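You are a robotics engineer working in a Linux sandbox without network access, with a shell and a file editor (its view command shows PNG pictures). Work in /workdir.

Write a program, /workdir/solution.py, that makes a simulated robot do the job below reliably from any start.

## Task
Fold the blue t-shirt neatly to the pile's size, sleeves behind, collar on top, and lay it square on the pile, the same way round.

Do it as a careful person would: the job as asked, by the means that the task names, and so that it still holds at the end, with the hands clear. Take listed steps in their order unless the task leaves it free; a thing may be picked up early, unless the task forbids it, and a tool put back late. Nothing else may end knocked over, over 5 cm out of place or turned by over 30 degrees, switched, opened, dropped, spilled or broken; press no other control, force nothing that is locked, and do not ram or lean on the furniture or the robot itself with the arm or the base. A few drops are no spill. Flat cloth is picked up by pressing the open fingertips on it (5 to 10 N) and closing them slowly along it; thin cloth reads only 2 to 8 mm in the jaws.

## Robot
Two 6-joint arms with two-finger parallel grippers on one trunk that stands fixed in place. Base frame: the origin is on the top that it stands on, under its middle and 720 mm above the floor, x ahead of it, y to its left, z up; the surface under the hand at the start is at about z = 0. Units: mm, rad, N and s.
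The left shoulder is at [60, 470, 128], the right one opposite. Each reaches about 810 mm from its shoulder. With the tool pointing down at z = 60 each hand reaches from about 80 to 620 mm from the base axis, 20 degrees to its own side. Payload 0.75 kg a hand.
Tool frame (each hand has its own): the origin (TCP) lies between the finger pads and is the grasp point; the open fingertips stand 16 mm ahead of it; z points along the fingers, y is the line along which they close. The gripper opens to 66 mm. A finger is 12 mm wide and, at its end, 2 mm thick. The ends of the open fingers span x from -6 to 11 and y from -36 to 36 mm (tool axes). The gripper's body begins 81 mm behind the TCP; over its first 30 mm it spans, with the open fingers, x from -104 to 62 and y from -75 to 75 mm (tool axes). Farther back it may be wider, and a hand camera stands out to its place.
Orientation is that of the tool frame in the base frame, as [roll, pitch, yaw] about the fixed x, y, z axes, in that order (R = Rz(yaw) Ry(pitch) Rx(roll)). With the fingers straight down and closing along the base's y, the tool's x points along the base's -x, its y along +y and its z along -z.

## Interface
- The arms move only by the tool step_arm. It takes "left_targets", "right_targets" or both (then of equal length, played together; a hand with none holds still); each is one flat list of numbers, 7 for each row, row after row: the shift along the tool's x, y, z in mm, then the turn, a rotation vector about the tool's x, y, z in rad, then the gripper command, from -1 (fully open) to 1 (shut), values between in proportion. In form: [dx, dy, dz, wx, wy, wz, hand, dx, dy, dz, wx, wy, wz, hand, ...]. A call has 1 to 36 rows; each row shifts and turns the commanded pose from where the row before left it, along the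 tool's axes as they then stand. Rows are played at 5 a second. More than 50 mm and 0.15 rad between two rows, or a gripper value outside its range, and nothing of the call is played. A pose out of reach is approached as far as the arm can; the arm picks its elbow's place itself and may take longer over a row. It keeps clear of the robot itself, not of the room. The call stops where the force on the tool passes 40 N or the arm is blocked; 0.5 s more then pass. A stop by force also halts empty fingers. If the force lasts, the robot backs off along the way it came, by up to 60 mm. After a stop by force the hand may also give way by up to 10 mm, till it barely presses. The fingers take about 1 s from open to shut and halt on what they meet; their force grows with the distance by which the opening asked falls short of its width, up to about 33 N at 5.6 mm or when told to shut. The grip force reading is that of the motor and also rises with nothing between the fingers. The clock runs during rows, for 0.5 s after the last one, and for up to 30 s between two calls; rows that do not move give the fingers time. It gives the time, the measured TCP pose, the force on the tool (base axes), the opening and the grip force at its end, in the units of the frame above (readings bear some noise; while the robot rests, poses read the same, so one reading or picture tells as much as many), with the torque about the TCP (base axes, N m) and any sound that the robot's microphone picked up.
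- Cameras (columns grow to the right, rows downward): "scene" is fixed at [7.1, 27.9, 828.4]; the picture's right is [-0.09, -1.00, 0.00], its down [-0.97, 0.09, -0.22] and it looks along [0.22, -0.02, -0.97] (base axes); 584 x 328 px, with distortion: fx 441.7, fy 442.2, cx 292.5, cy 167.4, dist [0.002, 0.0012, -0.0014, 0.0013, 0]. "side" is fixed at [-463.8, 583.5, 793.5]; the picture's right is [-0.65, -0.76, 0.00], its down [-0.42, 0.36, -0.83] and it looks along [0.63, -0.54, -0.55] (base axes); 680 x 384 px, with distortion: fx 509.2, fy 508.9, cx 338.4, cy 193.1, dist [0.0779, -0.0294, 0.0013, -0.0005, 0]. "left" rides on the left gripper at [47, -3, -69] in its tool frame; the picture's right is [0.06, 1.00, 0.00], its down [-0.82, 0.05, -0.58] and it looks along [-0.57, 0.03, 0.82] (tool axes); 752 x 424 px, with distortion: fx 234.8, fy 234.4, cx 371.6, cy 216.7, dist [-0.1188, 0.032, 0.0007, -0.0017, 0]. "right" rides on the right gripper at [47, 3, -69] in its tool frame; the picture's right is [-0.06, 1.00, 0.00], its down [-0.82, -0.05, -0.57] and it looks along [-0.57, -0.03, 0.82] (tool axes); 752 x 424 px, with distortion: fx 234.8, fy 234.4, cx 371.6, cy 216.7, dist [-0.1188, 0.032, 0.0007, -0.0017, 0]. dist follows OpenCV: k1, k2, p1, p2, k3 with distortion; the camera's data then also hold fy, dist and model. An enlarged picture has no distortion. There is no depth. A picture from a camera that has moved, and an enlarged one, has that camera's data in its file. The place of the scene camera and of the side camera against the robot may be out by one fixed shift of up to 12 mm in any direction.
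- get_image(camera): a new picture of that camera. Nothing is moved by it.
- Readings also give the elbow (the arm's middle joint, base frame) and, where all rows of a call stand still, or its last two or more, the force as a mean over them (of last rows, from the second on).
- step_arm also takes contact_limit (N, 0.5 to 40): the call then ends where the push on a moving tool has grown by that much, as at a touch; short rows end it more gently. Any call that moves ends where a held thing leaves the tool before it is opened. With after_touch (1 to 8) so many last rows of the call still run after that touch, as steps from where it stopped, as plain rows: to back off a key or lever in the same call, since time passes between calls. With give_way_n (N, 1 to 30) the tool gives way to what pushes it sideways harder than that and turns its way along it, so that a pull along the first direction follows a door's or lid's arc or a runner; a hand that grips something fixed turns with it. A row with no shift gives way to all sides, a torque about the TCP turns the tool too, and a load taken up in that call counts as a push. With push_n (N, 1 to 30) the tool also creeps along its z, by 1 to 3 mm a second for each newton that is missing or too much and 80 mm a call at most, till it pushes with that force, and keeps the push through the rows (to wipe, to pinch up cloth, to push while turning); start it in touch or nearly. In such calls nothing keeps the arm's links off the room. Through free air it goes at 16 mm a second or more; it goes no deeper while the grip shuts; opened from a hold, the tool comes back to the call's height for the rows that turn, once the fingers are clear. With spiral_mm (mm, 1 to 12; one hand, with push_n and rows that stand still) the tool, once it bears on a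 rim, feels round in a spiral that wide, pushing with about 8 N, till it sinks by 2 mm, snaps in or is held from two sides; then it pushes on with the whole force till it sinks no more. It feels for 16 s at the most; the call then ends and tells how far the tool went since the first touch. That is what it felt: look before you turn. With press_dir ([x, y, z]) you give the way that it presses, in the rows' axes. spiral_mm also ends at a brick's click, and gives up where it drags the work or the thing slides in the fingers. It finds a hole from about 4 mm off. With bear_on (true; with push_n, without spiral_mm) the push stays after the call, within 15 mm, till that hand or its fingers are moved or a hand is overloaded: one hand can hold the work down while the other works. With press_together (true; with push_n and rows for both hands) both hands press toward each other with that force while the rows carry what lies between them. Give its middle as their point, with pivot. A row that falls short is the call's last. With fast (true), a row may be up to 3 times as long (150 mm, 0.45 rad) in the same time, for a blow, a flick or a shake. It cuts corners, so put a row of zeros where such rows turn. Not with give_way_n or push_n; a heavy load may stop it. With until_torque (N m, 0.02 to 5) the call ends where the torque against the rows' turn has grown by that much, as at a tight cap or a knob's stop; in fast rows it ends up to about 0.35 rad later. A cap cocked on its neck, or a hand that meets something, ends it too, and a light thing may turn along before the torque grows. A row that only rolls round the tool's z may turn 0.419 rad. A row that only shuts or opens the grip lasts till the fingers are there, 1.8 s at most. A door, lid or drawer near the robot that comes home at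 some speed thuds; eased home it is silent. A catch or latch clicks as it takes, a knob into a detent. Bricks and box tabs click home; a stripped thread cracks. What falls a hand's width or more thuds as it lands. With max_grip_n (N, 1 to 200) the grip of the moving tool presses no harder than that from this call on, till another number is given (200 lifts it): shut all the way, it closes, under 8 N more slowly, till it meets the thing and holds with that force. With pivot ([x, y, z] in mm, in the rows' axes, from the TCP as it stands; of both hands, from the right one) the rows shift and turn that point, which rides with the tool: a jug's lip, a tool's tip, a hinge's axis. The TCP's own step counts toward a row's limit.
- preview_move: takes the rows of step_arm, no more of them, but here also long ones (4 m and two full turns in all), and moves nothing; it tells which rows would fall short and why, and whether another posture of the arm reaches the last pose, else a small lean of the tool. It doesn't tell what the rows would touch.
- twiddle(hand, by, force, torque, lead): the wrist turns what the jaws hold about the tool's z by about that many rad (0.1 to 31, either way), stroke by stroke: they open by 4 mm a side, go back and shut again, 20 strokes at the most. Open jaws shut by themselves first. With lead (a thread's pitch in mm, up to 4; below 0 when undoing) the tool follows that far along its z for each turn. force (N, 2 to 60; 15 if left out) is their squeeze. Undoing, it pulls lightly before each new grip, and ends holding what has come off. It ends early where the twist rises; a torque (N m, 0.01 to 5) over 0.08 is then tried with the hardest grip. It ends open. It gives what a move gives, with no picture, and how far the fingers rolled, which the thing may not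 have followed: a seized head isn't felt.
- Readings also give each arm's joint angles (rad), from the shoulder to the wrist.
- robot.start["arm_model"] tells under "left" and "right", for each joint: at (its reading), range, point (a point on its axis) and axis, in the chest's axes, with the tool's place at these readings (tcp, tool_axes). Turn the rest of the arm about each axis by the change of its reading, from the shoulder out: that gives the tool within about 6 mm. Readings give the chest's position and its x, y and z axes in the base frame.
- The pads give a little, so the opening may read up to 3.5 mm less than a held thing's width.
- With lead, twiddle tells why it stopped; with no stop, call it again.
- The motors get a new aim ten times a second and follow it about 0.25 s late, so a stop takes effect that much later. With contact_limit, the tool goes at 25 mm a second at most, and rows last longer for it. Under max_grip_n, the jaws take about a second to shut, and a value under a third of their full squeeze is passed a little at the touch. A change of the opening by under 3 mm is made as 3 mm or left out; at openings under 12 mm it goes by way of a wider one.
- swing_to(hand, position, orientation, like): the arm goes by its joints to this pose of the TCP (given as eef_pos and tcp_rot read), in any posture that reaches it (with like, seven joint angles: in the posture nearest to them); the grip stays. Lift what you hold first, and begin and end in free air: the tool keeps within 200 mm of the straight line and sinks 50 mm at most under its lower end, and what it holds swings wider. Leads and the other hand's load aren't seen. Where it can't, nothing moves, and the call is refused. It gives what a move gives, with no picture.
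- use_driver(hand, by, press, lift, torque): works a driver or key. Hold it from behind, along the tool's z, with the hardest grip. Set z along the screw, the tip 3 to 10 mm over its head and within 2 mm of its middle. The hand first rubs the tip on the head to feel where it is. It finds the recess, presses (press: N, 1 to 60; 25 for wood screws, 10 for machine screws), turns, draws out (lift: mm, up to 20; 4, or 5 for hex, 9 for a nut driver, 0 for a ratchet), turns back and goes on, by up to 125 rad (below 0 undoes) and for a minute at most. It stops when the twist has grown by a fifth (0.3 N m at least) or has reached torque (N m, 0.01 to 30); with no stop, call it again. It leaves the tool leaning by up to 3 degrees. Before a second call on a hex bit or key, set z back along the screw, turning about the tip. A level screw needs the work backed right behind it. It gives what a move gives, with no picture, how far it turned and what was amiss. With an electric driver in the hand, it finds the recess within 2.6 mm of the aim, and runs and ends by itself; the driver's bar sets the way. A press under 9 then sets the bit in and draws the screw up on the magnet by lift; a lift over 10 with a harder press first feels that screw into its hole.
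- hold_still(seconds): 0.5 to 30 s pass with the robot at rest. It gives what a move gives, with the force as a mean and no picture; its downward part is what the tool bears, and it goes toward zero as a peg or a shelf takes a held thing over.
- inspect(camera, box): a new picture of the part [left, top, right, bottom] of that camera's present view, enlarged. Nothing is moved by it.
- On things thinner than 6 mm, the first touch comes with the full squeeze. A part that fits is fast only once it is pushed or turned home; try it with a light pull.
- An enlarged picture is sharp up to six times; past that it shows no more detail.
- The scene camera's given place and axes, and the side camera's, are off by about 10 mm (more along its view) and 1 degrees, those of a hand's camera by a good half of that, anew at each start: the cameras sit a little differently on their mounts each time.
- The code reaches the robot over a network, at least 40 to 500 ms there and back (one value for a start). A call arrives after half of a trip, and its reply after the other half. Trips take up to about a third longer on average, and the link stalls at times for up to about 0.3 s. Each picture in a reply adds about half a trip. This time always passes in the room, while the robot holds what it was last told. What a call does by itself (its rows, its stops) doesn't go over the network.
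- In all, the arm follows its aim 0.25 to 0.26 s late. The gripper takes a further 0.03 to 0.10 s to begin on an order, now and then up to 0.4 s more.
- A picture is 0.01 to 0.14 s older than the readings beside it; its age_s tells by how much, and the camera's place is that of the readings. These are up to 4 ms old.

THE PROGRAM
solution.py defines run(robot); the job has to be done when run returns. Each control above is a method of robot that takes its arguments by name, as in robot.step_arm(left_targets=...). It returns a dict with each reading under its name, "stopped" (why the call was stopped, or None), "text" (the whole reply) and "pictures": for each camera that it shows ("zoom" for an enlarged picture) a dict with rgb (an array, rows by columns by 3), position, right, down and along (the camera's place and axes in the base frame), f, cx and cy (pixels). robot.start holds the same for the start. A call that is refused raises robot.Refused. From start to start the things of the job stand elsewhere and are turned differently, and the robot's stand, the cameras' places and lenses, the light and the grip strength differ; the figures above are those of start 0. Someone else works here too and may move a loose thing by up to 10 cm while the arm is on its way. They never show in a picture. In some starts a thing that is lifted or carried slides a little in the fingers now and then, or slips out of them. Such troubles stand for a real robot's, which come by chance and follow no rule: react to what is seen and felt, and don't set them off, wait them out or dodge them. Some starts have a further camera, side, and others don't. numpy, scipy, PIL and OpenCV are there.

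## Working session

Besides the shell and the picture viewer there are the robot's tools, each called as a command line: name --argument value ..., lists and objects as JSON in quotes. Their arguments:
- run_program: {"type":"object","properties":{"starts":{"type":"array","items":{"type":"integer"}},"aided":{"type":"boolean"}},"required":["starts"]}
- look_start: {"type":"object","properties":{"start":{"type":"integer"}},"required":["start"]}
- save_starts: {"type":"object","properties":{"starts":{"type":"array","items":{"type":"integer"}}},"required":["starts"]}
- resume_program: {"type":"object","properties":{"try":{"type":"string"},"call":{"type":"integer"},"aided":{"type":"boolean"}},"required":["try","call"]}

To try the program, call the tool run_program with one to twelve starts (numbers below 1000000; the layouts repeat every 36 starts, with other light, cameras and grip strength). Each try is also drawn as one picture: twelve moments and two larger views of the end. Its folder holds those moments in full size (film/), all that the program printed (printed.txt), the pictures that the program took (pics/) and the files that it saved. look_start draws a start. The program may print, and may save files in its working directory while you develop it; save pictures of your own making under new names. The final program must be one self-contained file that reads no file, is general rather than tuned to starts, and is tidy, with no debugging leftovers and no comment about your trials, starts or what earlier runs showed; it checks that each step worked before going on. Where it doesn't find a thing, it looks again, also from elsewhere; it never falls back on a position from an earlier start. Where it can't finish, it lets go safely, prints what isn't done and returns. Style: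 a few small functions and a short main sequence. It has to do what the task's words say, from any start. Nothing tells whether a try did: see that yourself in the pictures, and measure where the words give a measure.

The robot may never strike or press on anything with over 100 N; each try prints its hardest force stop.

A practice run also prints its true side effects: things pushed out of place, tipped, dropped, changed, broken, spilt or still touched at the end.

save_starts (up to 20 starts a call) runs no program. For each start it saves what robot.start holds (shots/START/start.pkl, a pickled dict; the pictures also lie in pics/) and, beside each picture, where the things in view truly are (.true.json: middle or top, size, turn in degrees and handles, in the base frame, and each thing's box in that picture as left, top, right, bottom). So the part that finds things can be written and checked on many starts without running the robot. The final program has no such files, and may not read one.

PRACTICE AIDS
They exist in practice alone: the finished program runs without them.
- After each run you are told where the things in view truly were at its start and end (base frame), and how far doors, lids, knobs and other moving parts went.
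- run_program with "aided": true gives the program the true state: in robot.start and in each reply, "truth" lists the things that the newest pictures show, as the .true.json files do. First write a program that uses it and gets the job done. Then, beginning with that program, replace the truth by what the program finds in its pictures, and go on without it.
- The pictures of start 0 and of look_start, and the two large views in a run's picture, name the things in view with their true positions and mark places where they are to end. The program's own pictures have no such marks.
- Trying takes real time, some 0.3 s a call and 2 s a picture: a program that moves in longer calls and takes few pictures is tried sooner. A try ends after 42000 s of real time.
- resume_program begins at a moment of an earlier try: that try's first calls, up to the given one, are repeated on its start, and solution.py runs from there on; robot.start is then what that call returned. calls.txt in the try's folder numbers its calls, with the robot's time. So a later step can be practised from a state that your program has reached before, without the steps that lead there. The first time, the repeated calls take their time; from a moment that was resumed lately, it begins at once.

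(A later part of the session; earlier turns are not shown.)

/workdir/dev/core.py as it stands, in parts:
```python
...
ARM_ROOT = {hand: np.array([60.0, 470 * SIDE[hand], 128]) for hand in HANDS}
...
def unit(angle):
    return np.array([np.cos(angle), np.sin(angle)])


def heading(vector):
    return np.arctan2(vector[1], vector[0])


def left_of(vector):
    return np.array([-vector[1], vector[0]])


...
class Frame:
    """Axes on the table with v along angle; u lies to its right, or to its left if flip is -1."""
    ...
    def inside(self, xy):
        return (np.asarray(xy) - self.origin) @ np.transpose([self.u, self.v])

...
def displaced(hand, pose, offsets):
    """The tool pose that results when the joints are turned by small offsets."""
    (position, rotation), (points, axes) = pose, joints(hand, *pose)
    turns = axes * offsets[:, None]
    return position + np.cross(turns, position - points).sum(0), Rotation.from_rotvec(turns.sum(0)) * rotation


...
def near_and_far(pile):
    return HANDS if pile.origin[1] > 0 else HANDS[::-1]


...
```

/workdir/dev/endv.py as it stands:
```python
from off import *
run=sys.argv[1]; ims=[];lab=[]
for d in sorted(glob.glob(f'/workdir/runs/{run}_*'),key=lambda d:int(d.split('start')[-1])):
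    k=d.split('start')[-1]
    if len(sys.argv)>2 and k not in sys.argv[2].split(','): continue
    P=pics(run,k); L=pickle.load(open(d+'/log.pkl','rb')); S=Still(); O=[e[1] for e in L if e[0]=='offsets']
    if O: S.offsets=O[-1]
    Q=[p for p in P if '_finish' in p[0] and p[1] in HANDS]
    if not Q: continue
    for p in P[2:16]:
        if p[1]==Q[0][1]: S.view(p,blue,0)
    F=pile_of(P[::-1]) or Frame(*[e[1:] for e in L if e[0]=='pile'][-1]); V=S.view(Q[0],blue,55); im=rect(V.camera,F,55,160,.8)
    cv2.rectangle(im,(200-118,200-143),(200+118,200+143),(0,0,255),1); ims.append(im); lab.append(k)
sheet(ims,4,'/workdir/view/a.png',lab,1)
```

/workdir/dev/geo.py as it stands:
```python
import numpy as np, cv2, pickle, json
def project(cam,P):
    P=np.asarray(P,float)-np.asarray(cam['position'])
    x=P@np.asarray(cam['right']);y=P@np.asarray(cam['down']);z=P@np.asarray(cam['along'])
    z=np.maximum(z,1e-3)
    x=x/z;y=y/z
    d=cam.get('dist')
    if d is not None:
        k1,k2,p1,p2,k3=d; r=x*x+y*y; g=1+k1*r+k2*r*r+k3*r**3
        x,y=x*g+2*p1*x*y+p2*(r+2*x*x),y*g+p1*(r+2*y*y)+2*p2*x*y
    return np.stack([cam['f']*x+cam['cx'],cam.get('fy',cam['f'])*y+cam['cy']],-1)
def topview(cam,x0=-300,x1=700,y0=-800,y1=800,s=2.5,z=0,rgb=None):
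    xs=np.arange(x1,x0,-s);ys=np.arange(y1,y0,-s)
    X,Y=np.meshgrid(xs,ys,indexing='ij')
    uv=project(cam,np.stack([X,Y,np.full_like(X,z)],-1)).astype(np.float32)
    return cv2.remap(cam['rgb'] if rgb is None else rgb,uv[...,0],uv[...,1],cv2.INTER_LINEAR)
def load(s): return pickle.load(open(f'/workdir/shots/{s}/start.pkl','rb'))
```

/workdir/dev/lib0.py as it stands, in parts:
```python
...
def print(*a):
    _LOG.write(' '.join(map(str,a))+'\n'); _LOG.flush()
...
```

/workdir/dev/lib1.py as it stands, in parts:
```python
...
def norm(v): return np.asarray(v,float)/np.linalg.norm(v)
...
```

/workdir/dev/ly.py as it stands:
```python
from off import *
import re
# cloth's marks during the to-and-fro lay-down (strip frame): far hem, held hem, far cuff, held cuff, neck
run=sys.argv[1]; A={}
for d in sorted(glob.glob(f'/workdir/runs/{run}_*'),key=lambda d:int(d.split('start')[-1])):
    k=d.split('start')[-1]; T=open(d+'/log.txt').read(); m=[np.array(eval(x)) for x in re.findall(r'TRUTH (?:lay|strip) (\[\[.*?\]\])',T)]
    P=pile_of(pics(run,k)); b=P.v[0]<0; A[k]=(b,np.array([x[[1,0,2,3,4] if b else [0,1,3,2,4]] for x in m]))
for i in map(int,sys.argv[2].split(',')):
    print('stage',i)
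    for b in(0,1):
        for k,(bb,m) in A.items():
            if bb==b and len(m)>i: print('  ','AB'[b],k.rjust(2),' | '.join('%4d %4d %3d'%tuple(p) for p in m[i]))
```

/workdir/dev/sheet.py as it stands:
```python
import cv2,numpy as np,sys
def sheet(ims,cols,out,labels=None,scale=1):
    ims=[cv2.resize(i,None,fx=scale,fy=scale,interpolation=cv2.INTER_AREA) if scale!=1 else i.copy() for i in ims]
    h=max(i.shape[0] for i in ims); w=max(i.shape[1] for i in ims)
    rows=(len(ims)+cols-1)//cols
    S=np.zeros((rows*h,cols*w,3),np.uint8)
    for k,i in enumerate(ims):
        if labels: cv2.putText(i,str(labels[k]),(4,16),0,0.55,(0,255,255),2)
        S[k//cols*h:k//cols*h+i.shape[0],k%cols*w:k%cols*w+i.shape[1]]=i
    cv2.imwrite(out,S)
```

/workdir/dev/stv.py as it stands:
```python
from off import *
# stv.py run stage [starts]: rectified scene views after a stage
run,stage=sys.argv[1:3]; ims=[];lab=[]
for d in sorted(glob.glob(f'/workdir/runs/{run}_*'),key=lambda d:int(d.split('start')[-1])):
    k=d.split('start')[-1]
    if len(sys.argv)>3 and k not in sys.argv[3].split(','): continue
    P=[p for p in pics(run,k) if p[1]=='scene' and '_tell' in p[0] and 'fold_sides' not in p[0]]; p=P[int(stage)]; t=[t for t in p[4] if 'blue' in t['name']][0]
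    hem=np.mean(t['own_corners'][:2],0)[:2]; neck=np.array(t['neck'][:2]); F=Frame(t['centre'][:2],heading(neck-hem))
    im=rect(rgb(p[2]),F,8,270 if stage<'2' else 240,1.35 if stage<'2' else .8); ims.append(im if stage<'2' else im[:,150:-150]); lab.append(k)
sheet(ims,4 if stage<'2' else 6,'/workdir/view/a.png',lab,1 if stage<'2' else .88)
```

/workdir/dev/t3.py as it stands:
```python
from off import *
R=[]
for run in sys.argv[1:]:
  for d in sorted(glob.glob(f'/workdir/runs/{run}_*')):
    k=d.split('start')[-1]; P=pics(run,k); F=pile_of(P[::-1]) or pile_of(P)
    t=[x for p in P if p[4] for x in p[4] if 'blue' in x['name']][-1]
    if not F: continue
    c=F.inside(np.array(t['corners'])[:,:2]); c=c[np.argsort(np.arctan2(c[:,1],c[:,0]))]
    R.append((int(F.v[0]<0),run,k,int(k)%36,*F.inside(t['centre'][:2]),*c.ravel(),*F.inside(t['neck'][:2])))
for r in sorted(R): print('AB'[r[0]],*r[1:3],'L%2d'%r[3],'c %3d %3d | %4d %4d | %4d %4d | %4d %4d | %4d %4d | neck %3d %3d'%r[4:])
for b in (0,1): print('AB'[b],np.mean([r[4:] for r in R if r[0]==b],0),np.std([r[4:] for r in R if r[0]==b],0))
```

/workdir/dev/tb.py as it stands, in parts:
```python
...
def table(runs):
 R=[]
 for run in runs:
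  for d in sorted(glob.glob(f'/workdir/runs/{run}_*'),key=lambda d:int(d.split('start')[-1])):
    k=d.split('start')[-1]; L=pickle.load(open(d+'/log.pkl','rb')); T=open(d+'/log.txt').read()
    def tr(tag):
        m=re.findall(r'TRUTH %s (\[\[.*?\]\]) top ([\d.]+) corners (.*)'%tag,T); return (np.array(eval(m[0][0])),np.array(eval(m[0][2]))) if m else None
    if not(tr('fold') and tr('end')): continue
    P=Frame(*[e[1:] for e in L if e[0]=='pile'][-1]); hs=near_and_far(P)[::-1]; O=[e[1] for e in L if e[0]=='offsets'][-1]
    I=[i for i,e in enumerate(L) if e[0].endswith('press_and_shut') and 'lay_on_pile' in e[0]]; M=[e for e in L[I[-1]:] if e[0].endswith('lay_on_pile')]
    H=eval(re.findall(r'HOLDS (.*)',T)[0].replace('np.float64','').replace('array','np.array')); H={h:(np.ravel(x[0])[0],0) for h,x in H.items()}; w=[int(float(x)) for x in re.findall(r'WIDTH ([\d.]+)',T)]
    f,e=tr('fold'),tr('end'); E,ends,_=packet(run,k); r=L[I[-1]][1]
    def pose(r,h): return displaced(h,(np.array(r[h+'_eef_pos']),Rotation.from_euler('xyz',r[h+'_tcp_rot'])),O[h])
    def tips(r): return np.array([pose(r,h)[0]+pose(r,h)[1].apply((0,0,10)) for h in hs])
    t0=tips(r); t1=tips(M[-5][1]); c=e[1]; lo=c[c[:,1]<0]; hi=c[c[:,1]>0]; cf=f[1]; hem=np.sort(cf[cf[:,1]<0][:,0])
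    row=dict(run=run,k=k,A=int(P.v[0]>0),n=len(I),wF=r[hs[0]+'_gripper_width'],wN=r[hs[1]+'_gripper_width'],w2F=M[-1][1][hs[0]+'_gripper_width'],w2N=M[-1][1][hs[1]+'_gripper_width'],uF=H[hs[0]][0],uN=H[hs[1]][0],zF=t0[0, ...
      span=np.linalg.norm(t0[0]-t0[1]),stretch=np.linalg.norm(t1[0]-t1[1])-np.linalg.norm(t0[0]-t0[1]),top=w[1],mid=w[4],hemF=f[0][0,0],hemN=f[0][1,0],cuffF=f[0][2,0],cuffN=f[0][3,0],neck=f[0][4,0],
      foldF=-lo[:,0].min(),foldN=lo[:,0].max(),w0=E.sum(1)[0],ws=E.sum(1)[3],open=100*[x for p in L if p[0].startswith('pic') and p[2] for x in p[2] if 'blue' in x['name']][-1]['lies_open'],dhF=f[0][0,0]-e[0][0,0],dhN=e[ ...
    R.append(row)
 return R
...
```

run_program --starts '[266,282,279,258,259,272,255,268,280,275,257,281]' --aided true

```text
start 266: the program ran to its end; ended at 208 s after 143 calls; force stops 0; side effects: none; picture: runs/039_start266/film.png
truly, at the start (base frame, mm): blue t-shirt middle [200.0, 67.0, 25.0], its own corners (two of the hem, then the upper outer ends) [[171.0, 96.0, 2.0], [188.0, 34.0, 38.0], [176.0, -40.0, 18.0], [196.0, 184.0, 1.0]], the middle of its top edge [287.0, -31.0, 5.0], 22% lying open; folded t-shirt middle [169.0, -223.0, 31.0], turned -71.0 degrees; folded t-shirt middle [178.0, -213.0, 10.0], turned -73.0 degrees
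truly, at the end (base frame, mm): blue t-shirt middle [157.0, -218.0, 59.0], its own corners (two of the hem, then the upper outer ends) [[212.0, -160.0, 51.0], [231.0, -234.0, 51.0], [215.0, -191.0, 70.0], [205.0, -201.0, 43.0]], the middle of its top edge [262.0, -156.0, 51.0], 28% lying open; folded t-shirt middle [169.0, -223.0, 31.0], turned -71.0 degrees; folded t-shirt middle [178.0, -213.0, 10.0], turned -73.0 degrees

start 282: the program ran to its end; ended at 222 s after 143 calls; force stops 0; side effects: none; picture: runs/039_start282/film.png
truly, at the start (base frame, mm): blue t-shirt middle [230.0, -38.0, 25.0], its own corners (two of the hem, then the upper outer ends) [[263.0, -61.0, 2.0], [236.0, -3.0, 39.0], [237.0, 72.0, 18.0], [253.0, -152.0, 1.0]], the middle of its top edge [129.0, 45.0, 5.0], 23% lying open; folded t-shirt middle [220.0, 252.0, 31.0], turned 63.0 degrees; folded t-shirt middle [211.0, 248.0, 10.0], turned 61.0 degrees
truly, at the end (base frame, mm): blue t-shirt middle [234.0, 258.0, 56.0], its own corners (two of the hem, then the upper outer ends) [[156.0, 252.0, 47.0], [187.0, 306.0, 49.0], [169.0, 315.0, 44.0], [164.0, 286.0, 59.0]], the middle of its top edge [135.0, 325.0, 43.0], 29% lying open; folded t-shirt middle [220.0, 252.0, 31.0], turned 63.0 degrees; folded t-shirt middle [211.0, 248.0, 10.0], turned 61.0 degrees

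start 279: the program ran to its end; ended at 196 s after 143 calls; force stops 0; side effects: none; picture: runs/039_start279/film.png
truly, at the start (base frame, mm): blue t-shirt middle [226.0, -88.0, 25.0], its own corners (two of the hem, then the upper outer ends) [[255.0, -116.0, 2.0], [237.0, -55.0, 38.0], [248.0, 19.0, 18.0], [231.0, -205.0, 1.0]], the middle of its top edge [137.0, 9.0, 5.0], 23% lying open; folded t-shirt middle [260.0, 229.0, 31.0], turned 103.0 degrees; folded t-shirt middle [250.0, 216.0, 10.0], turned 100.0 degrees
truly, at the end (base frame, mm): blue t-shirt middle [275.0, 229.0, 57.0], its own corners (two of the hem, then the upper outer ends) [[216.0, 178.0, 54.0], [223.0, 246.0, 51.0], [209.0, 221.0, 43.0], [198.0, 242.0, 51.0]], the middle of its top edge [151.0, 194.0, 43.0], 31% lying open; folded t-shirt middle [260.0, 229.0, 31.0], turned 103.0 degrees; folded t-shirt middle [250.0, 216.0, 10.0], turned 100.0 degrees

start 258: the program ran to its end; ended at 205 s after 144 calls; force stops 0; side effects: none; picture: runs/039_start258/film.png
truly, at the start (base frame, mm): blue t-shirt middle [249.0, 71.0, 25.0], its own corners (two of the hem, then the upper outer ends) [[211.0, 84.0, 2.0], [254.0, 37.0, 38.0], [274.0, -36.0, 18.0], [194.0, 174.0, 1.0]], the middle of its top edge [371.0, 23.0, 5.0], 23% lying open; folded t-shirt middle [192.0, -247.0, 31.0], turned -81.0 degrees; folded t-shirt middle [203.0, -236.0, 10.0], turned -84.0 degrees
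truly, at the end (base frame, mm): blue t-shirt middle [180.0, -249.0, 57.0], its own corners (two of the hem, then the upper outer ends) [[253.0, -191.0, 46.0], [249.0, -290.0, 52.0], [255.0, -241.0, 53.0], [231.0, -247.0, 45.0]], the middle of its top edge [301.0, -218.0, 43.0], 30% lying open; folded t-shirt middle [192.0, -247.0, 31.0], turned -81.0 degrees; folded t-shirt middle [203.0, -236.0, 10.0], turned -84.0 degrees

start 259: the program ran to its end; ended at 215 s after 143 calls; force stops 0; side effects: none; picture: runs/039_start259/film.png
truly, at the start (base frame, mm): blue t-shirt middle [247.0, 34.0, 25.0], its own corners (two of the hem, then the upper outer ends) [[206.0, 35.0, 2.0], [260.0, 2.0, 39.0], [302.0, -60.0, 18.0], [164.0, 117.0, 1.0]], the middle of its top edge [377.0, 22.0, 5.0], 22% lying open; folded t-shirt middle [250.0, -295.0, 31.0], turned -67.0 degrees; folded t-shirt middle [257.0, -288.0, 10.0], turned -69.0 degrees
truly, at the end (base frame, mm): blue t-shirt middle [238.0, -307.0, 58.0], its own corners (two of the hem, then the upper outer ends) [[277.0, -255.0, 48.0], [329.0, -315.0, 54.0], [308.0, -290.0, 67.0], [281.0, -275.0, 47.0]], the middle of its top edge [351.0, -258.0, 43.0], 29% lying open; folded t-shirt middle [250.0, -295.0, 31.0], turned -67.0 degrees; folded t-shirt middle [257.0, -288.0, 10.0], turned -69.0 degrees

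start 272: the program ran to its end; ended at 213 s after 143 calls; force stops 0; side effects: none; picture: runs/039_start272/film.png
truly, at the start (base frame, mm): blue t-shirt middle [230.0, -15.0, 25.0], its own corners (two of the hem, then the upper outer ends) [[266.0, -33.0, 2.0], [231.0, 20.0, 39.0], [221.0, 94.0, 18.0], [269.0, -125.0, 1.0]], the middle of its top edge [117.0, 53.0, 5.0], 23% lying open; folded t-shirt middle [230.0, 285.0, 31.0], turned 103.0 degrees; folded t-shirt middle [220.0, 273.0, 10.0], turned 101.0 degrees
truly, at the end (base frame, mm): blue t-shirt middle [244.0, 294.0, 58.0], its own corners (two of the hem, then the upper outer ends) [[194.0, 256.0, 53.0], [178.0, 339.0, 53.0], [175.0, 303.0, 47.0], [183.0, 287.0, 43.0]], the middle of its top edge [119.0, 273.0, 43.0], 30% lying open; folded t-shirt middle [230.0, 285.0, 31.0], turned 103.0 degrees; folded t-shirt middle [220.0, 273.0, 10.0], turned 101.0 degrees

start 255: the program ran to its end; ended at 210 s after 145 calls; force stops 0; side effects: none; picture: runs/039_start255/film.png
truly, at the start (base frame, mm): blue t-shirt middle [216.0, 14.0, 25.0], its own corners (two of the hem, then the upper outer ends) [[185.0, 40.0, 2.0], [207.0, -20.0, 39.0], [200.0, -94.0, 18.0], [203.0, 130.0, 1.0]], the middle of its top edge [310.0, -77.0, 5.0], 22% lying open; folded t-shirt middle [188.0, -275.0, 31.0], turned -100.0 degrees; folded t-shirt middle [198.0, -277.0, 10.0], turned -103.0 degrees
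truly, at the end (base frame, mm): blue t-shirt middle [179.0, -268.0, 55.0], its own corners (two of the hem, then the upper outer ends) [[259.0, -233.0, 45.0], [237.0, -313.0, 49.0], [254.0, -263.0, 54.0], [241.0, -272.0, 43.0]], the middle of its top edge [306.0, -291.0, 42.0], 30% lying open; folded t-shirt middle [188.0, -275.0, 31.0], turned -100.0 degrees; folded t-shirt middle [198.0, -277.0, 10.0], turned -103.0 degrees

start 268: the program ran to its end; ended at 242 s after 143 calls; force stops 0; side effects: none; picture: runs/039_start268/film.png
truly, at the start (base frame, mm): blue t-shirt middle [158.0, 108.0, 25.0], its own corners (two of the hem, then the upper outer ends) [[118.0, 107.0, 2.0], [174.0, 77.0, 39.0], [218.0, 16.0, 18.0], [73.0, 187.0, 1.0]], the middle of its top edge [289.0, 101.0, 5.0], 22% lying open; folded t-shirt middle [221.0, -233.0, 31.0], turned -109.0 degrees; folded t-shirt middle [230.0, -231.0, 10.0], turned -111.0 degrees
truly, at the end (base frame, mm): blue t-shirt middle [215.0, -221.0, 56.0], its own corners (two of the hem, then the upper outer ends) [[289.0, -203.0, 49.0], [259.0, -288.0, 60.0], [272.0, -244.0, 59.0], [285.0, -240.0, 45.0]], the middle of its top edge [326.0, -273.0, 43.0], 31% lying open; folded t-shirt middle [221.0, -233.0, 31.0], turned -109.0 degrees; folded t-shirt middle [230.0, -231.0, 10.0], turned -111.0 degrees

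start 280: the program ran to its end; ended at 205 s after 145 calls; force stops 0; side effects: none; picture: runs/039_start280/film.png
truly, at the start (base frame, mm): blue t-shirt middle [178.0, -77.0, 25.0], its own corners (two of the hem, then the upper outer ends) [[213.0, -97.0, 2.0], [180.0, -42.0, 39.0], [172.0, 32.0, 18.0], [212.0, -189.0, 1.0]], the middle of its top edge [68.0, -6.0, 5.0], 22% lying open; folded t-shirt middle [273.0, 261.0, 31.0], turned 65.0 degrees; folded t-shirt middle [264.0, 257.0, 10.0], turned 63.0 degrees
truly, at the end (base frame, mm): blue t-shirt middle [285.0, 264.0, 55.0], its own corners (two of the hem, then the upper outer ends) [[187.0, 248.0, 47.0], [229.0, 330.0, 50.0], [222.0, 293.0, 52.0], [216.0, 315.0, 49.0]], the middle of its top edge [186.0, 329.0, 43.0], 31% lying open; folded t-shirt middle [273.0, 261.0, 31.0], turned 65.0 degrees; folded t-shirt middle [264.0, 257.0, 10.0], turned 63.0 degrees

start 275: the program ran to its end; ended at 270 s after 146 calls; force stops 0; side effects: none; picture: runs/039_start275/film.png
truly, at the start (base frame, mm): blue t-shirt middle [205.0, 48.0, 25.0], its own corners (two of the hem, then the upper outer ends) [[167.0, 62.0, 2.0], [208.0, 14.0, 39.0], [229.0, -59.0, 18.0], [152.0, 152.0, 1.0]], the middle of its top edge [326.0, -3.0, 5.0], 22% lying open; folded t-shirt middle [71.0, -211.0, 31.0], turned -106.0 degrees
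truly, at the end (base frame, mm): blue t-shirt middle [60.0, -201.0, 57.0], its own corners (two of the hem, then the upper outer ends) [[149.0, -172.0, 45.0], [106.0, -240.0, 52.0], [139.0, -207.0, 54.0], [81.0, -223.0, 60.0]], the middle of its top edge [186.0, -205.0, 43.0], 30% lying open; folded t-shirt middle [71.0, -210.0, 31.0], turned -106.0 degrees; folded t-shirt middle [81.0, -210.0, 10.0], turned -109.0 degrees

start 257: the program ran to its end; ended at 267 s after 146 calls; force stops 0; side effects: none; picture: runs/039_start257/film.png
truly, at the start (base frame, mm): blue t-shirt middle [161.0, -160.0, 25.0], its own corners (two of the hem, then the upper outer ends) [[201.0, -168.0, 2.0], [153.0, -126.0, 39.0], [122.0, -58.0, 18.0], [229.0, -255.0, 1.0]], the middle of its top edge [34.0, -127.0, 5.0], 23% lying open; folded t-shirt middle [140.0, 219.0, 31.0], turned 62.0 degrees; folded t-shirt middle [132.0, 216.0, 10.0], turned 59.0 degrees
truly, at the end (base frame, mm): blue t-shirt middle [152.0, 215.0, 55.0], its own corners (two of the hem, then the upper outer ends) [[84.0, 206.0, 47.0], [141.0, 297.0, 58.0], [97.0, 284.0, 43.0], [104.0, 257.0, 53.0]], the middle of its top edge [36.0, 267.0, 43.0], 32% lying open; folded t-shirt middle [140.0, 219.0, 31.0], turned 62.0 degrees; folded t-shirt middle [132.0, 216.0, 10.0], turned 59.0 degrees

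start 281: the program ran to its end; ended at 207 s after 143 calls; force stops 0; side effects: none; picture: runs/039_start281/film.png
truly, at the start (base frame, mm): blue t-shirt middle [203.0, -7.0, 25.0], its own corners (two of the hem, then the upper outer ends) [[240.0, -23.0, 2.0], [202.0, 28.0, 39.0], [186.0, 101.0, 18.0], [249.0, -114.0, 1.0]], the middle of its top edge [86.0, 52.0, 5.0], 23% lying open; folded t-shirt middle [243.0, 286.0, 31.0], turned 114.0 degrees; folded t-shirt middle [235.0, 279.0, 10.0], turned 112.0 degrees
truly, at the end (base frame, mm): blue t-shirt middle [256.0, 283.0, 57.0], its own corners (two of the hem, then the upper outer ends) [[209.0, 252.0, 58.0], [180.0, 305.0, 53.0], [204.0, 282.0, 42.0], [194.0, 266.0, 43.0]], the middle of its top edge [144.0, 237.0, 43.0], 30% lying open; folded t-shirt middle [243.0, 286.0, 31.0], turned 114.0 degrees; folded t-shirt middle [235.0, 279.0, 10.0], turned 112.0 degrees
```

```bash
cd /workdir/dev; grep "Not done\|CRASH\|TEXT" ../runs/039_*/log.txt | cut -c1-260; python3 pk.py 039 | sed 's/  */ /g'; python3 t3.py 039; python3 tb.py 039; python3 ly.py 039 2 | cut -c1-110; grep -h "^errors" ../runs/039_*/log.txt | sed 's/np.float64//g' | tr '\n' ' '; python3 endv.py 039
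```

```text
../runs/039_start257/log.txt:Not done: the shirt does not lie within 25 mm of the pile's size and edges
039 255 A strip [168, 167, 179] widths [170 185 194 200 186 183] extent [106 95] 201 ends [115 111] 226
039 257 B strip [183, 174, 181] widths [183 191 208 224 224 208] extent [106 119] 225 ends [113 113] 226
039 258 A strip [183, 183, 181] widths [175 184 190 201 203 204] extent [ 96 108] 204 ends [113 110] 223
039 259 A strip [181, 185, 192] widths [171 187 197 200 199 194] extent [ 89 111] 200 ends [125 96] 221
039 266 A strip [177, 175, 177] widths [171 180 185 187 185 182] extent [103 87] 190 ends [113 108] 221
039 268 A strip [186, 180, 192] widths [183 191 198 204 204 199] extent [109 99] 208 ends [121 103] 224
039 272 B strip [161, 175, 187] widths [172 185 194 201 197 187] extent [ 99 103] 202 ends [140 94] 234
039 275 A strip [177, 177, 180] widths [186 187 192 196 194 181] extent [105 96] 201 ends [111 117] 228
039 279 B strip [171, 180, 190] widths [188 189 197 203 204 203] extent [108 96] 204 ends [118 114] 232
039 280 B strip [184, 163, 175] widths [181 193 204 211 215 210] extent [ 92 123] 215 ends [111 105] 216
039 281 B strip [183, 185, 187] widths [185 182 190 193 189 187] extent [109 88] 197 ends [121 103] 224
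039 282 B strip [171, 185, 185] widths [163 183 192 205 208 200] extent [ 87 121] 208 ends [111 112] 223
A 039 255 L 3 c  -5 -10 |  -85 -106 |   73 -100 |   91  101 |  -72  115 | neck  -4 118
A 039 258 L 6 c   0 -12 |  -81 -107 |   95 -107 |   98  102 |  -98  101 | neck -11 112
A 039 259 L 7 c   6 -15 |  -74 -114 |   92 -105 |  106   93 |  -92   86 | neck   5 107
A 039 266 L14 c  -8  -9 |  -81 -109 |   80 -100 |   63  115 | -101  100 | neck -33 109
A 039 268 L16 c  -9  -9 |  -88 -110 |   87 -106 |   90  104 | -108   93 | neck   3 112
A 039 275 L23 c  -5 -13 |  -79 -116 |   95  -99 |   81  108 | -101  100 | neck -36 109
B 039 257 L 5 c   2 -12 |  -99 -106 |   81 -118 |  131   66 |  -97   97 | neck  -6 114
B 039 272 L20 c   5 -15 |  -85 -106 |   79 -119 |   61  121 | -103   90 | neck  13 110
B 039 279 L27 c  -3 -14 |  -96 -105 |   93 -109 |   68  103 | -105   96 | neck  -9 114
B 039 280 L28 c   7  -9 |  -72 -109 |   89 -106 |  118   68 |  -93   94 | neck  24 107
B 039 281 L29 c  -8 -10 |  -96 -103 |   77 -108 |   78  110 | -114   94 | neck  -4 110
B 039 282 L30 c  11  -9 |  -76 -106 |   84 -109 |  109   82 |  -86   91 | neck  26 108
A [  -3.8  -11.7  -81.9 -111.    87.4 -103.3   88.6  104.5  -95.8   99.9  -12.8  111.6] [ 5.5  2.2  4.5  3.6  8.   3.  13.7  6.7 11.6  8.6 16.5  3.7]
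B [   2.6  -12.1  -87.7 -106.3   84.3 -112.2   94.7   92.  -100.    94.2    7.3  111. ] [ 6.7  2.3 10.6  1.9  5.7  5.2 26.1 20.9  9.   2.4 14.9  2.5]
  run     k     A     n    wF    wN   w2F   w2N    uF    uN    zF    zN  span stret   top   mid  hemF  hemN cuffF cuffN  neck foldF foldN    w0    ws  open   dhF   dhN dneck  ztop
   39   266     1     1   5.9   6.6   5.6   6.4   -43    43    12    11    83     9   177   175   -33    59   -29    67     0    81    81   171   187    28    13   -28   -33    87
   39   259     1     1   6.5   6.1   5.8   5.8   -44    47    12    15    87     7   181   185   -23    61   -47    55     6    75    92   171   200    28     3   -12    -1    85
   39   282     0     1   6.0   6.2   5.5   6.0   -48    46    10    16    91     8   171   185   -45    14   -60    47    10    76    85   163   205    28   -16    19    16    83
   39   255     1     2   6.9   6.0   6.3   5.7   -43    42    12    14    82     5   168   167   -28    40   -60    80   -10    86    74   170   200    30    26   -11     5    83
   39   258     1     1   6.9   6.7   6.4   5.7   -45    45    13    12    87    10   183   183   -28    74    -8    65     5    82    95   175   201    30    18   -23   -17    81
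   39   272     0     1   5.5   5.9   5.2   5.5   -44    45    12     8    85    11   161   175   -14    61   -54    26    13    85    79   172   201    30     6     3     0    82
   39   275     1     2   7.8   5.9   7.0   5.9   -44    44    14    11    85     8   177   177   -34    42   -39    66    -8    79    95   186   196    30    24   -23   -29    85
   39   281     0     1   6.2   6.0   6.0   5.8   -48    47    13    13    91     7   183   185   -27    51   -53    39     5    97    77   185   193    30   -10    -8    -9    84
   39   268     1     1   5.9   6.5   5.7   6.2   -45    46    14    13    88     5   186   180   -24    64   -30    54    -3    89    87   183   204    31    27   -24     7    78
   39   279     0     1   6.2   5.9   5.9   5.9   -46    45    14    11    89     7   171   180   -72    46   -48    49    -9    96    94   188   203    31   -32   -21    -1    79
   39   280     0     1   6.8   6.5   6.1   6.1   -44    43    13     8    84     9   184   163   -35    28   -57    51     2    72    89   181   211    31    13    16    23    77
   39   257     0     1   5.8   6.6   5.4   6.2   -44    44    13     9    85     6   183   174   -44    31   -52    46   -19   100    81   183   224    32    -6    38    13    81
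stage 2
   A 255  -28  429   2 |  -90  434 134 |   78  107   5 |  -85   95  32 | -112    3  88
   A 258  -29  431   2 |  -82  431 139 |   72  107   7 |  -80   88  39 | -111   12  96
   A 259  -31  426   2 | -102  422 140 |   59  104   5 | -100  100  38 | -124   12 102
   A 266  -45  428   2 |  -90  437 135 |   70  106   3 |  -82   92  38 | -115   13  96
   A 268  -26  426   2 |  -94  428 135 |   58  105   1 |  -91   87  41 | -125   10  95
   A 275  -35  435   2 |  -90  434 120 |   71  122   7 |  -80   86  44 | -114   16  83
   B 257  -49  421   2 |  -87  423 115 |   33  105   4 |  -70   95  49 | -107    5 115
   B 272  -59  427   2 | -106  415 112 |   56  106   4 |  -97   84  65 | -108   -2  94
   B 279  -57  425   2 |  -92  428 140 |   28  110   5 |  -78   93  48 | -109    3 107
   B 280  -41  431   2 |  -91  422 120 |   61  107   4 |  -64   70  46 | -106    3  97
   B 281  -72  432   2 | -104  422 113 |   50  111   3 |  -89   89  53 | -116    8 100
   B 282  -13  413   2 |  -83  416 121 |   63   87   2 |  -68   67  47 | -111   -1  89
errors {'right': (-5.0), 'left': (-5.0)} errors {'right': (-20.0), 'left': (-3.0)} errors {'right': (10.0), 'left': (-2.0)} errors {'right': (4.0), 'left': (1.0)} errors {'right': (9.0), 'left': (-9.0)} errors {'right': (-7.0), 'left': (-5.0)} errors {'right': (-5.0), 'left': (-2.0)} errors {'right': (8.0), 'left': (1.0)} errors {'right': (-20.0), 'left': (-7.0)} errors {'right': (3.0), 'left': (2.0)} errors {'right': (1.0), 'left': (-20.0)} errors {'right': (-5.0), 'left': (20.0)} 
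```

View /workdir/view/a.png

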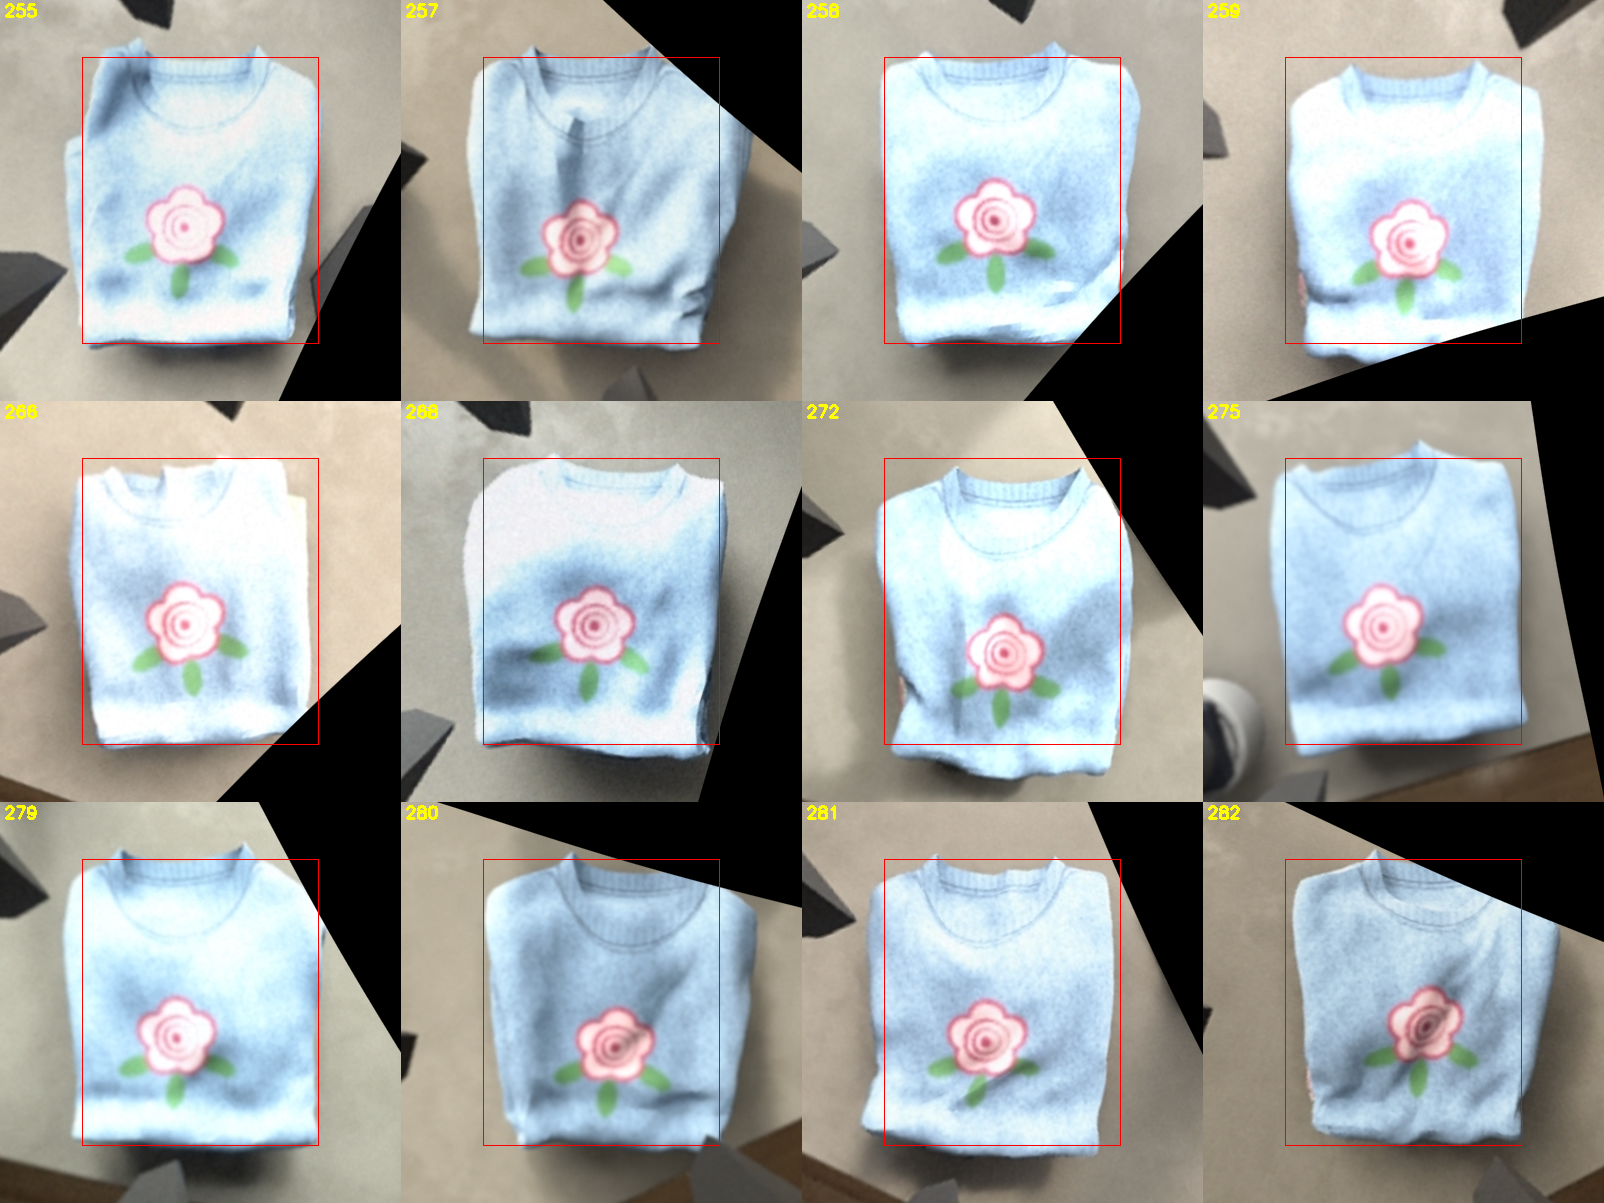

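```bash
cd /workdir/dev; cat lg.py; cat rs2.py; cat hv.py; cat cmp.py
```

```text
from off import *
import re
# lg.py RUN: per leg of the lay-down, tip errors (u,v,z) against the goals in the program's pile frame
run=sys.argv[1]
for d in sorted(glob.glob(f'/workdir/runs/{run}_*'),key=lambda d:int(d.split('start')[-1])):
    k=d.split('start')[-1]
    if len(sys.argv)>2 and k not in sys.argv[2].split(','): continue
    L=pickle.load(open(d+'/log.pkl','rb')); P=Frame(*[e[1:] for e in L if e[0]=='pile'][-1]); hs=near_and_far(P)[::-1]; O=[e[1] for e in L if e[0]=='offsets'][-1]
    Tt=[e[2] for e in L if isinstance(e[0],str) and e[0].startswith('pic') and e[2]]; p=[t for x in Tt for t in x if 'folded' in t['name'] and t['centre'][2]>25][-1]; T=Frame(p['centre'][:2],np.radians(p['yaw']+90))
    M=[e for e in L if e[0].endswith('lay_on_pile')][-7:]; print(k,'AB'[int(P.v[0]<0)],'pile err',T.inside(P.origin),'%.1f'%np.degrees(wrap(P.angle-T.angle)))
    for h in hs:
        o=''
        for e in M:
            r=e[1]; q,R=displaced(h,(np.array(r[h+'_eef_pos']),Rotation.from_euler('xyz',r[h+'_tcp_rot'])),O[h]); g,G=tool_pose(h,e[2][h]); t=q+R.apply((0,0,12)); tg=g+G.apply((0,0,12))
            o+='|%3d %3d %3d '%(*np.round(P.inside(t[:2])-P.inside(tg[:2])),round(t[2]-tg[2]))
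        print('   ','FN'[hs.index(h)],o,' end',P.inside(t[:2]).round(),round(t[2]))
"rs2.py RUN START 'extra code' -> solution.py that redoes lay_on_pile from the logged fold frame; prints the call to resume at"
import sys,pickle,re,subprocess,numpy as np
run,k=sys.argv[1:3]; d=f'/workdir/runs/{run}_start{k}'; L=pickle.load(open(d+'/log.pkl','rb')); T=open(d+'/log.txt').read()
call=int(re.findall(r'^(\d+) lay_on_pile',T,re.M)[0])-1; w=[float(x) for x in re.findall(r'WIDTH ([\d.]+)',T)][4]
g=[e for e in L if e[0].startswith('lay_on_pile')][0][2]; P=[e[1:] for e in L if e[0]=='pile'][-1]; hs=('left','right') if P[0][1]>0 else ('right','left')
tip=lambda a:a[:2]+12*np.sin(np.linalg.norm(a[4:6]))*a[4:6]/np.linalg.norm(a[4:6])
n,f=tip(g[hs[0]]),tip(g[hs[1]]); ang=np.arctan2(*(n-f)[::-1])+np.pi/2
open('/tmp/body.py','w').write((open(sys.argv[3]).read() if len(sys.argv)>3 else '')+'''
def body(arms,pile,way):
    fold=Frame(%r,%r); _tell('fold',fold,()); [print('    WIDTH',%r) for _ in range(5)]
    _hook('carry',lambda r,*a,**k:_tell('hang',pile,('scene','side','left','right')),cls=Arms)
    lay_on_pile(arms,fold,%r,pile,way)
'''%(((n+f)/2).tolist(),float(ang),w,w))
subprocess.run(['python3','rs.py',run,k,'/tmp/body.py']); print('resume',f'{run}_start{k}','call',call,'width',w)
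from off import *
# pictures taken during the hang: hv.py RUN START stages
run,k=sys.argv[1:3]; P=[p for p in pics(run,k) if 'lay_on_pile' in p[0]]; n=len({p[1] for p in P}); I=[]
for s in map(int,sys.argv[3].split(',')):
    for p in P[n*s:n*s+n]:
        c=rgb(p[2]); im=c['rgb'][...,::-1]
        if p[1] in HANDS: im=cv2.resize(im[:,164:588],(400,400))
        else:
            t=[x for x in p[4] if 'blue' in x['name']][0]; q=project(c,t['centre']); im=cv2.resize(cv2.getRectSubPix(im.copy(),(200 if p[1]=='scene' else 160,)*2,tuple(map(float,q))),(400,400),interpolation=cv2.INTER_CUBIC)
        I.append(im)
sheet(I,n,'../view/a.png')
from off import *
# cmp.py RUN_startK ...: top and slanted end views side by side
ims=[];lab=[];sl=[]
for a in sys.argv[1:]:
    run,k=a.split(':'); d=f'/workdir/runs/{run}_start{k}'
    P=pics(run,k); L=pickle.load(open(d+'/log.pkl','rb')); S=Still(); O=[e[1] for e in L if e[0]=='offsets']
    if O: S.offsets=O[-1]
    Q=[p for p in P if '_finish' in p[0] and p[1] in HANDS]
    for p in P[2:16]:
        if p[1]==Q[0][1]: S.view(p,blue,0)
    F=pile_of(P[::-1]) or Frame(*[e[1:] for e in L if e[0]=='pile'][-1]); V=S.view(Q[0],blue,55); im=rect(V.camera,F,55,160,.8)
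    cv2.rectangle(im,(200-118,200-143),(200+118,200+143),(0,0,255),1); ims.append(im); lab.append(a)
sheet(ims,min(4,len(ims)),'/workdir/view/a.png',lab,1)
```

```bash
cd /workdir/dev; cat > rg.py <<'EOF'
from off import *
import re
from tb import table
# features of the hang against the collar's sideways shift
R=table(sys.argv[1:])
for r in R:
    L=pickle.load(open(f"/workdir/runs/{r['run']}_start{r['k']}/log.pkl",'rb')); P=Frame(*[e[1:] for e in L if e[0]=='pile'][-1]); hs=near_and_far(P)[::-1]; O=[e[1] for e in L if e[0]=='offsets'][-1]
    Tt=[e[2] for e in L if isinstance(e[0],str) and e[0].startswith('pic') and e[2]]; p=[t for x in Tt for t in x if 'folded' in t['name'] and t['centre'][2]>25][-1]; T=Frame(p['centre'][:2],np.radians(p['yaw']+90))
    M=[e for e in L if e[0].endswith('lay_on_pile')][-7:]; pin=[e for e in L if e[0].endswith('press_and_shut')][-1]
    def pose(e,h,o=1): return displaced(h,(np.array(e[1][h+'_eef_pos']),Rotation.from_euler('xyz',e[1][h+'_tcp_rot'])),O[h]*o)
    def tip(e,h): q,Rr=pose(e,h); return q+Rr.apply((0,0,12))
    e=M[1]; tF,tN=tip(e,hs[0]),tip(e,hs[1]); r['dz']=tF[2]-tN[2]; r['uc']=T.inside((tF+tN)[:2]/2)[0]; r['dz0']=tip(M[0],hs[0])[2]-tip(M[0],hs[1])[2]
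    r['line']=np.degrees(heading(T.inside(tN[:2])-T.inside(tF[:2])))
    ac=unit(heading(tN-tF))
    for h,n,s in zip(hs,'FN',(1,-1)):
        f=pose(e,h)[1].apply((0,0,1)); y=pose(e,h)[1].apply((0,1,0)); y=y*np.sign(y[:2]@left_of(ac))
        r['lean'+n]=np.degrees(np.arctan2(s*f[:2]@ac,-f[2])); r['side'+n]=np.degrees(np.arcsin(f[:2]@left_of(ac))); r['yaw'+n]=np.degrees(np.arcsin(y[:2]@ac)); r['roll'+n]=np.degrees(np.arcsin(y[2]))
        pf=pose(pin,h)[1].apply((0,0,1)); pa=unit(heading(tip(pin,hs[1])-tip(pin,hs[0]))); r['dl'+n]=r['lean'+n]-np.degrees(np.arctan2(s*pf[:2]@pa,-pf[2]))
        r['reach'+n]=np.linalg.norm(tip(e,h)-ARM_ROOT[h]); r['oz'+n]=pose(e,h)[0][2]-pose(e,h,0)[0][2]
    r['swing']=r['dneck']-r['uc']+(r['uF']+r['uN'])/2; r['L']=int(r['k'])%36; r['dzp']=r['zF']-r['zN']
pickle.dump(R,open('/tmp/rg.pkl','wb'))
K='run k L A swing uc neck ws dz dz0 dzp line leanF leanN dlF dlN sideF sideN yawF yawN rollF rollN reachF ozF ozN'.split()
print(' '.join(k[:5].rjust(5) for k in K))
for r in sorted(R,key=lambda r:(r['A'],r['swing'])): print(' '.join('%5d'%round(float(r[k])) for k in K))
for a in(0,1):
    Q=[r for r in R if r['A']==a]; y=np.array([r['swing'] for r in Q]); print('BA'[a],'%.1f %.1f'%(y.mean(),y.std()),' '.join('%s %.2f'%(k,c) for k in R[0] if k not in('run','k','A','swing') for c in [np.corrcoef(y,[float(r[k]) for r in Q])[0,1]] if abs(c)>.3))
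EOF
python3 rg.py 034 035 036 039
```

```text
  run     k     L     A swing    uc  neck    ws    dz   dz0   dzp  line leanF leanN   dlF   dlN sideF sideN  yawF  yawN rollF rollN reach   ozF   ozN
   36   236    20     0   -20     7    -3   189     1    -2     2    -1    62    30    11    11    -1     0     1     0    -1     0   703     4     5
   39   281    29     0   -18     8     5   193     3    -1    -1    -3    63    30    14    11     0    -1    -1    -1    -1     0   676     4     3
   34   137    29     0   -17    -6    20   193     0    -5     0     6    61    31    10    12    -4     2     4     4    -1     0   668     5     4
   34   140    32     0   -14     4   -12   215    -2     4     5     1    59    36     7    13     8     0    -4     1     9    -1   659    -3    -8
   36   227    11     0   -12     6    -4   203    -4     0     0     1    62    30    13    10    -1     0     1     1    -1     0   608     8     1
   39   272    20     0    -8     8    13   201     1     0     4    -1    62    30    11    11    -1     0     0     0    -1     0   700     6     4
   35   173    29     0    -7    -3     6   194     2    -2    -2     1    62    30    11    11    -1     0     1     1    -1     0   671     3     4
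   39   279    27     0    -5     4    -9   203     0     0     3    -1    62    30    10    11     0     0     0    -1     0     0   638    -1    -1
   35   185     5     0    -3    -5     3   203    -4    -1     4     0    56    32     6    10    23    -2   -13    -2    21    -1   737    -1     2
   35   126    18     0    -2    -6   -13   188     2     2     1    -1    62    40    11    12     3    -2    -4    -3    -1     0   573     4    -4
   35   177    33     0    -1    -6   -23   202    -8    -1     1     1    53    29     2    11    40     0   -15     0    40     0   745    -6    -7
   34   149     5     0    -1    -4     1   204    -5     3     5     4    59    30     8    12    23     1   -10     3    26     0   743    -1     2
   36   243    27     0     0     0   -13   221     0     1    -1    -3    62    30    10    11     1     0    -1    -1     0     0   629    -6    -1
   36   221     5     0     1     9    -4   201    -5     0     6    -1    61    30     9    11    25    -1   -13     0    25    -1   750     0     1
   34   154    10     0     1     0     1   202    -2    -1     3     6    62    30    11    12    -5     2     5     5    -1     0   724     0    -1
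   39   257     5     0     5     8   -19   224    -3    -2     4    -3    58    29     6     8    28     0   -14    -1    28     0   747    -1     2
   35   153     9     0     5    -4    -3   186     0    -1     2     2    62    33    11    11    -2     0     1     1    -1     0   627    -2    -4
   35   176    32     0     6     0   -15   209    -1     2     2     0    61    43    10    10     7    -1    -4     0     7    -1   651    -4    -6
   35   134    26     0    12     0   -17   198    -4     2     3     2    62    37    11    11    -2     0     2     1    -1     0   643    -1     1
   36   246    30     0    14    10     4   228     0    -5    -6    -1    74    29    23    10    13    -1   -10    -2    11     0   768    -3    -9
   39   282    30     0    15     1    10   205    -4    -7    -6     0    72    30    21    11    11     0    -8     0    11     0   762    -2    -9
   36   249    33     0    16     3   -13   203    -2    -6     2    -2    56    30     5    11    44    -1   -18     0    44    -1   758    -8    -7
   34   141    33     0    18    -4    -8   192    -7     0     3     4    58    31     6    12    42     1   -15     4    45    -1   753    -6    -8
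   39   280    28     0    20     3     2   211   -12    -3     5     2    73    30    22    11     6     0    -4     2     7    -1   769    -1    -4
   36   222     6     1   -25   -12     2   165    -5     3     3     2    62    30    10    11     1     0    -1    -1     0     0   713    -3    -6
   39   266    14     1   -23   -10     0   187     1     3     1     2    62    30    10    11     1    -1    -1     0     0    -1   650     1     0
   39   275    23     1   -16   -13    -8   196    -2     1     2     2    62    30    10    11     1    -1    -1     0     0    -1   703     7    -1
   35   168    24     1    -9     0     6   192    -3    -2     4    -1    62    30    11    11     2     0    -1    -1     1     0   723     6    -1
   39   258     6     1    -7   -10     5   201    -6     1     1     1    61    30     9    10     2     0    -2    -1     0     0   706    -3    -5
   36   251    35     1    -5    -5     1   200    -6     2    -1     2    62    30    10    10     1     1    -1     0     1     1   667    -3    -4
   36   238    22     1     3    -1    -6   206   -12     6     3    -1    62    30    10    11     2     0    -2    -1     0     1   678     3    -5
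   36   230    14     1     4   -12     4   201    -3     4     1     2    63    30    10    11     1     0    -2    -1     0     0   650     0     0
   34   123    15     1     4     2    10   181     8    -9    -5    -3    74    30    22    12     8    -1    -6    -1     7    -1   763     8    12
   36   223     7     1     5    -5     8   183     3    -4    -4     0    62    30    11    11     1    -1    -1    -1     0    -1   746    -6   -10
   34   216     0     1     7     3    -1   203   -10     4     6    -3    63    31    11    12     0    -1     0    -1    -1    -1   728     8     8
   39   259     7     1     8    -8     6   200    15    -2    -3     0    63    30    12    11     1    -1    -1    -1     0     0   740    -6   -10
   35   159    15     1    11     4     1   206     4    -2     5    -1    70    30    19    11     3     0    -2     0     4    -1   750     7     4
   34   132    24     1    11    -2     0   194    -4    -2     4    -4    62    31    11    12     4    -2    -4    -4     0     0   726     7    -1
   34   127    19     1    12    -6    -7   206    -1    -5     5     0    78    31    26    12    48    -1   -26    -1    46    -1   794    -7    -1
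   39   268    16     1    14    -7    -3   204    -3    -1     1     3    74    30    23    11    34     1   -20     3    36    -1   782     6     2
   35   252     0     1    14     0    -3   199   -12     6     5    -2    61    40    10     9     0    -1     0    -1     0     0   731     4    11
   35   214    34     1    18   -11    -1   203    -1     3     2     2    62    41    11     8     0     0     1     0     1     0   629     4    10
   34   178    34     1    20   -10    -7   195     2     6     6     5    63    39    12    11    -2     0     2     0     0    -1   632     7     9
   36   224     8     1    21    -8     1     0    -4     2     1     1    63    30    11    10     1     0    -1    -1     1     1   683     0    -3
   35   147     3     1    23     0     2   201    -2    -4     2     0    79    30    27    11    30     0   -21     1    30     0   792    -2     4
   34   111     3     1    24    -7    -8   191     0     1     1    -6    81    32    30    13    37    -3   -27    -4    33    -1   794    -3     5
   39   255     3     1    26   -21   -10   200    -5    -3    -2     2    72    30    20    11    21     0   -14     2    22    -1   776    -3     8
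   34   129    21     1    28   -30     1   199     4    -5     2    -3    78    31    26    12    53    -2   -27    -3    50     0   795     1     6
B 0.2 11.4 wF 0.31 wN 0.45 w2N 0.43 hemN -0.62 cuffF -0.33 ws 0.30 dhN 0.52 dneck 0.91 dz -0.56 leanF 0.33 sideF 0.45 yawF -0.48 rollF 0.46 reachF 0.47 ozF -0.63 reachN -0.35 ozN -0.62
A 7.1 14.5 uF -0.30 span 0.30 stretch -0.63 foldF 0.51 open 0.48 dneck 0.88 ztop -0.55 leanF 0.55 sideF 0.51 yawF -0.51 rollF 0.53 dlF 0.57 reachF 0.39 ozN 0.49
```

```bash
cd /workdir/dev; cat sv.py; python3 stv.py 039 2
```

```text
from off import *
# sv.py run : slanted end views (far hand), enlarged
run=sys.argv[1]; ims=[];lab=[]
for d in sorted(glob.glob(f'/workdir/runs/{run}_*'),key=lambda d:int(d.split('start')[-1])):
    k=d.split('start')[-1]
    if len(sys.argv)>2 and k not in sys.argv[2].split(','): continue
    P=pics(run,k); Q=[p for p in P if '_finish' in p[0] and p[1] in HANDS]
    if len(Q)<2: continue
    c=rgb(Q[1][2]); F=pile_of(P[::-1]); x,y=project(c,(*F.origin,45)); im=cv2.getRectSubPix(c['rgb'][...,::-1].copy(),(300,210),(x,y))
    ims.append(cv2.resize(im[::-1,::-1],(400,280),interpolation=cv2.INTER_CUBIC)); lab.append(k)
sheet(ims,4,'/workdir/view/a.png',lab,1)
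```

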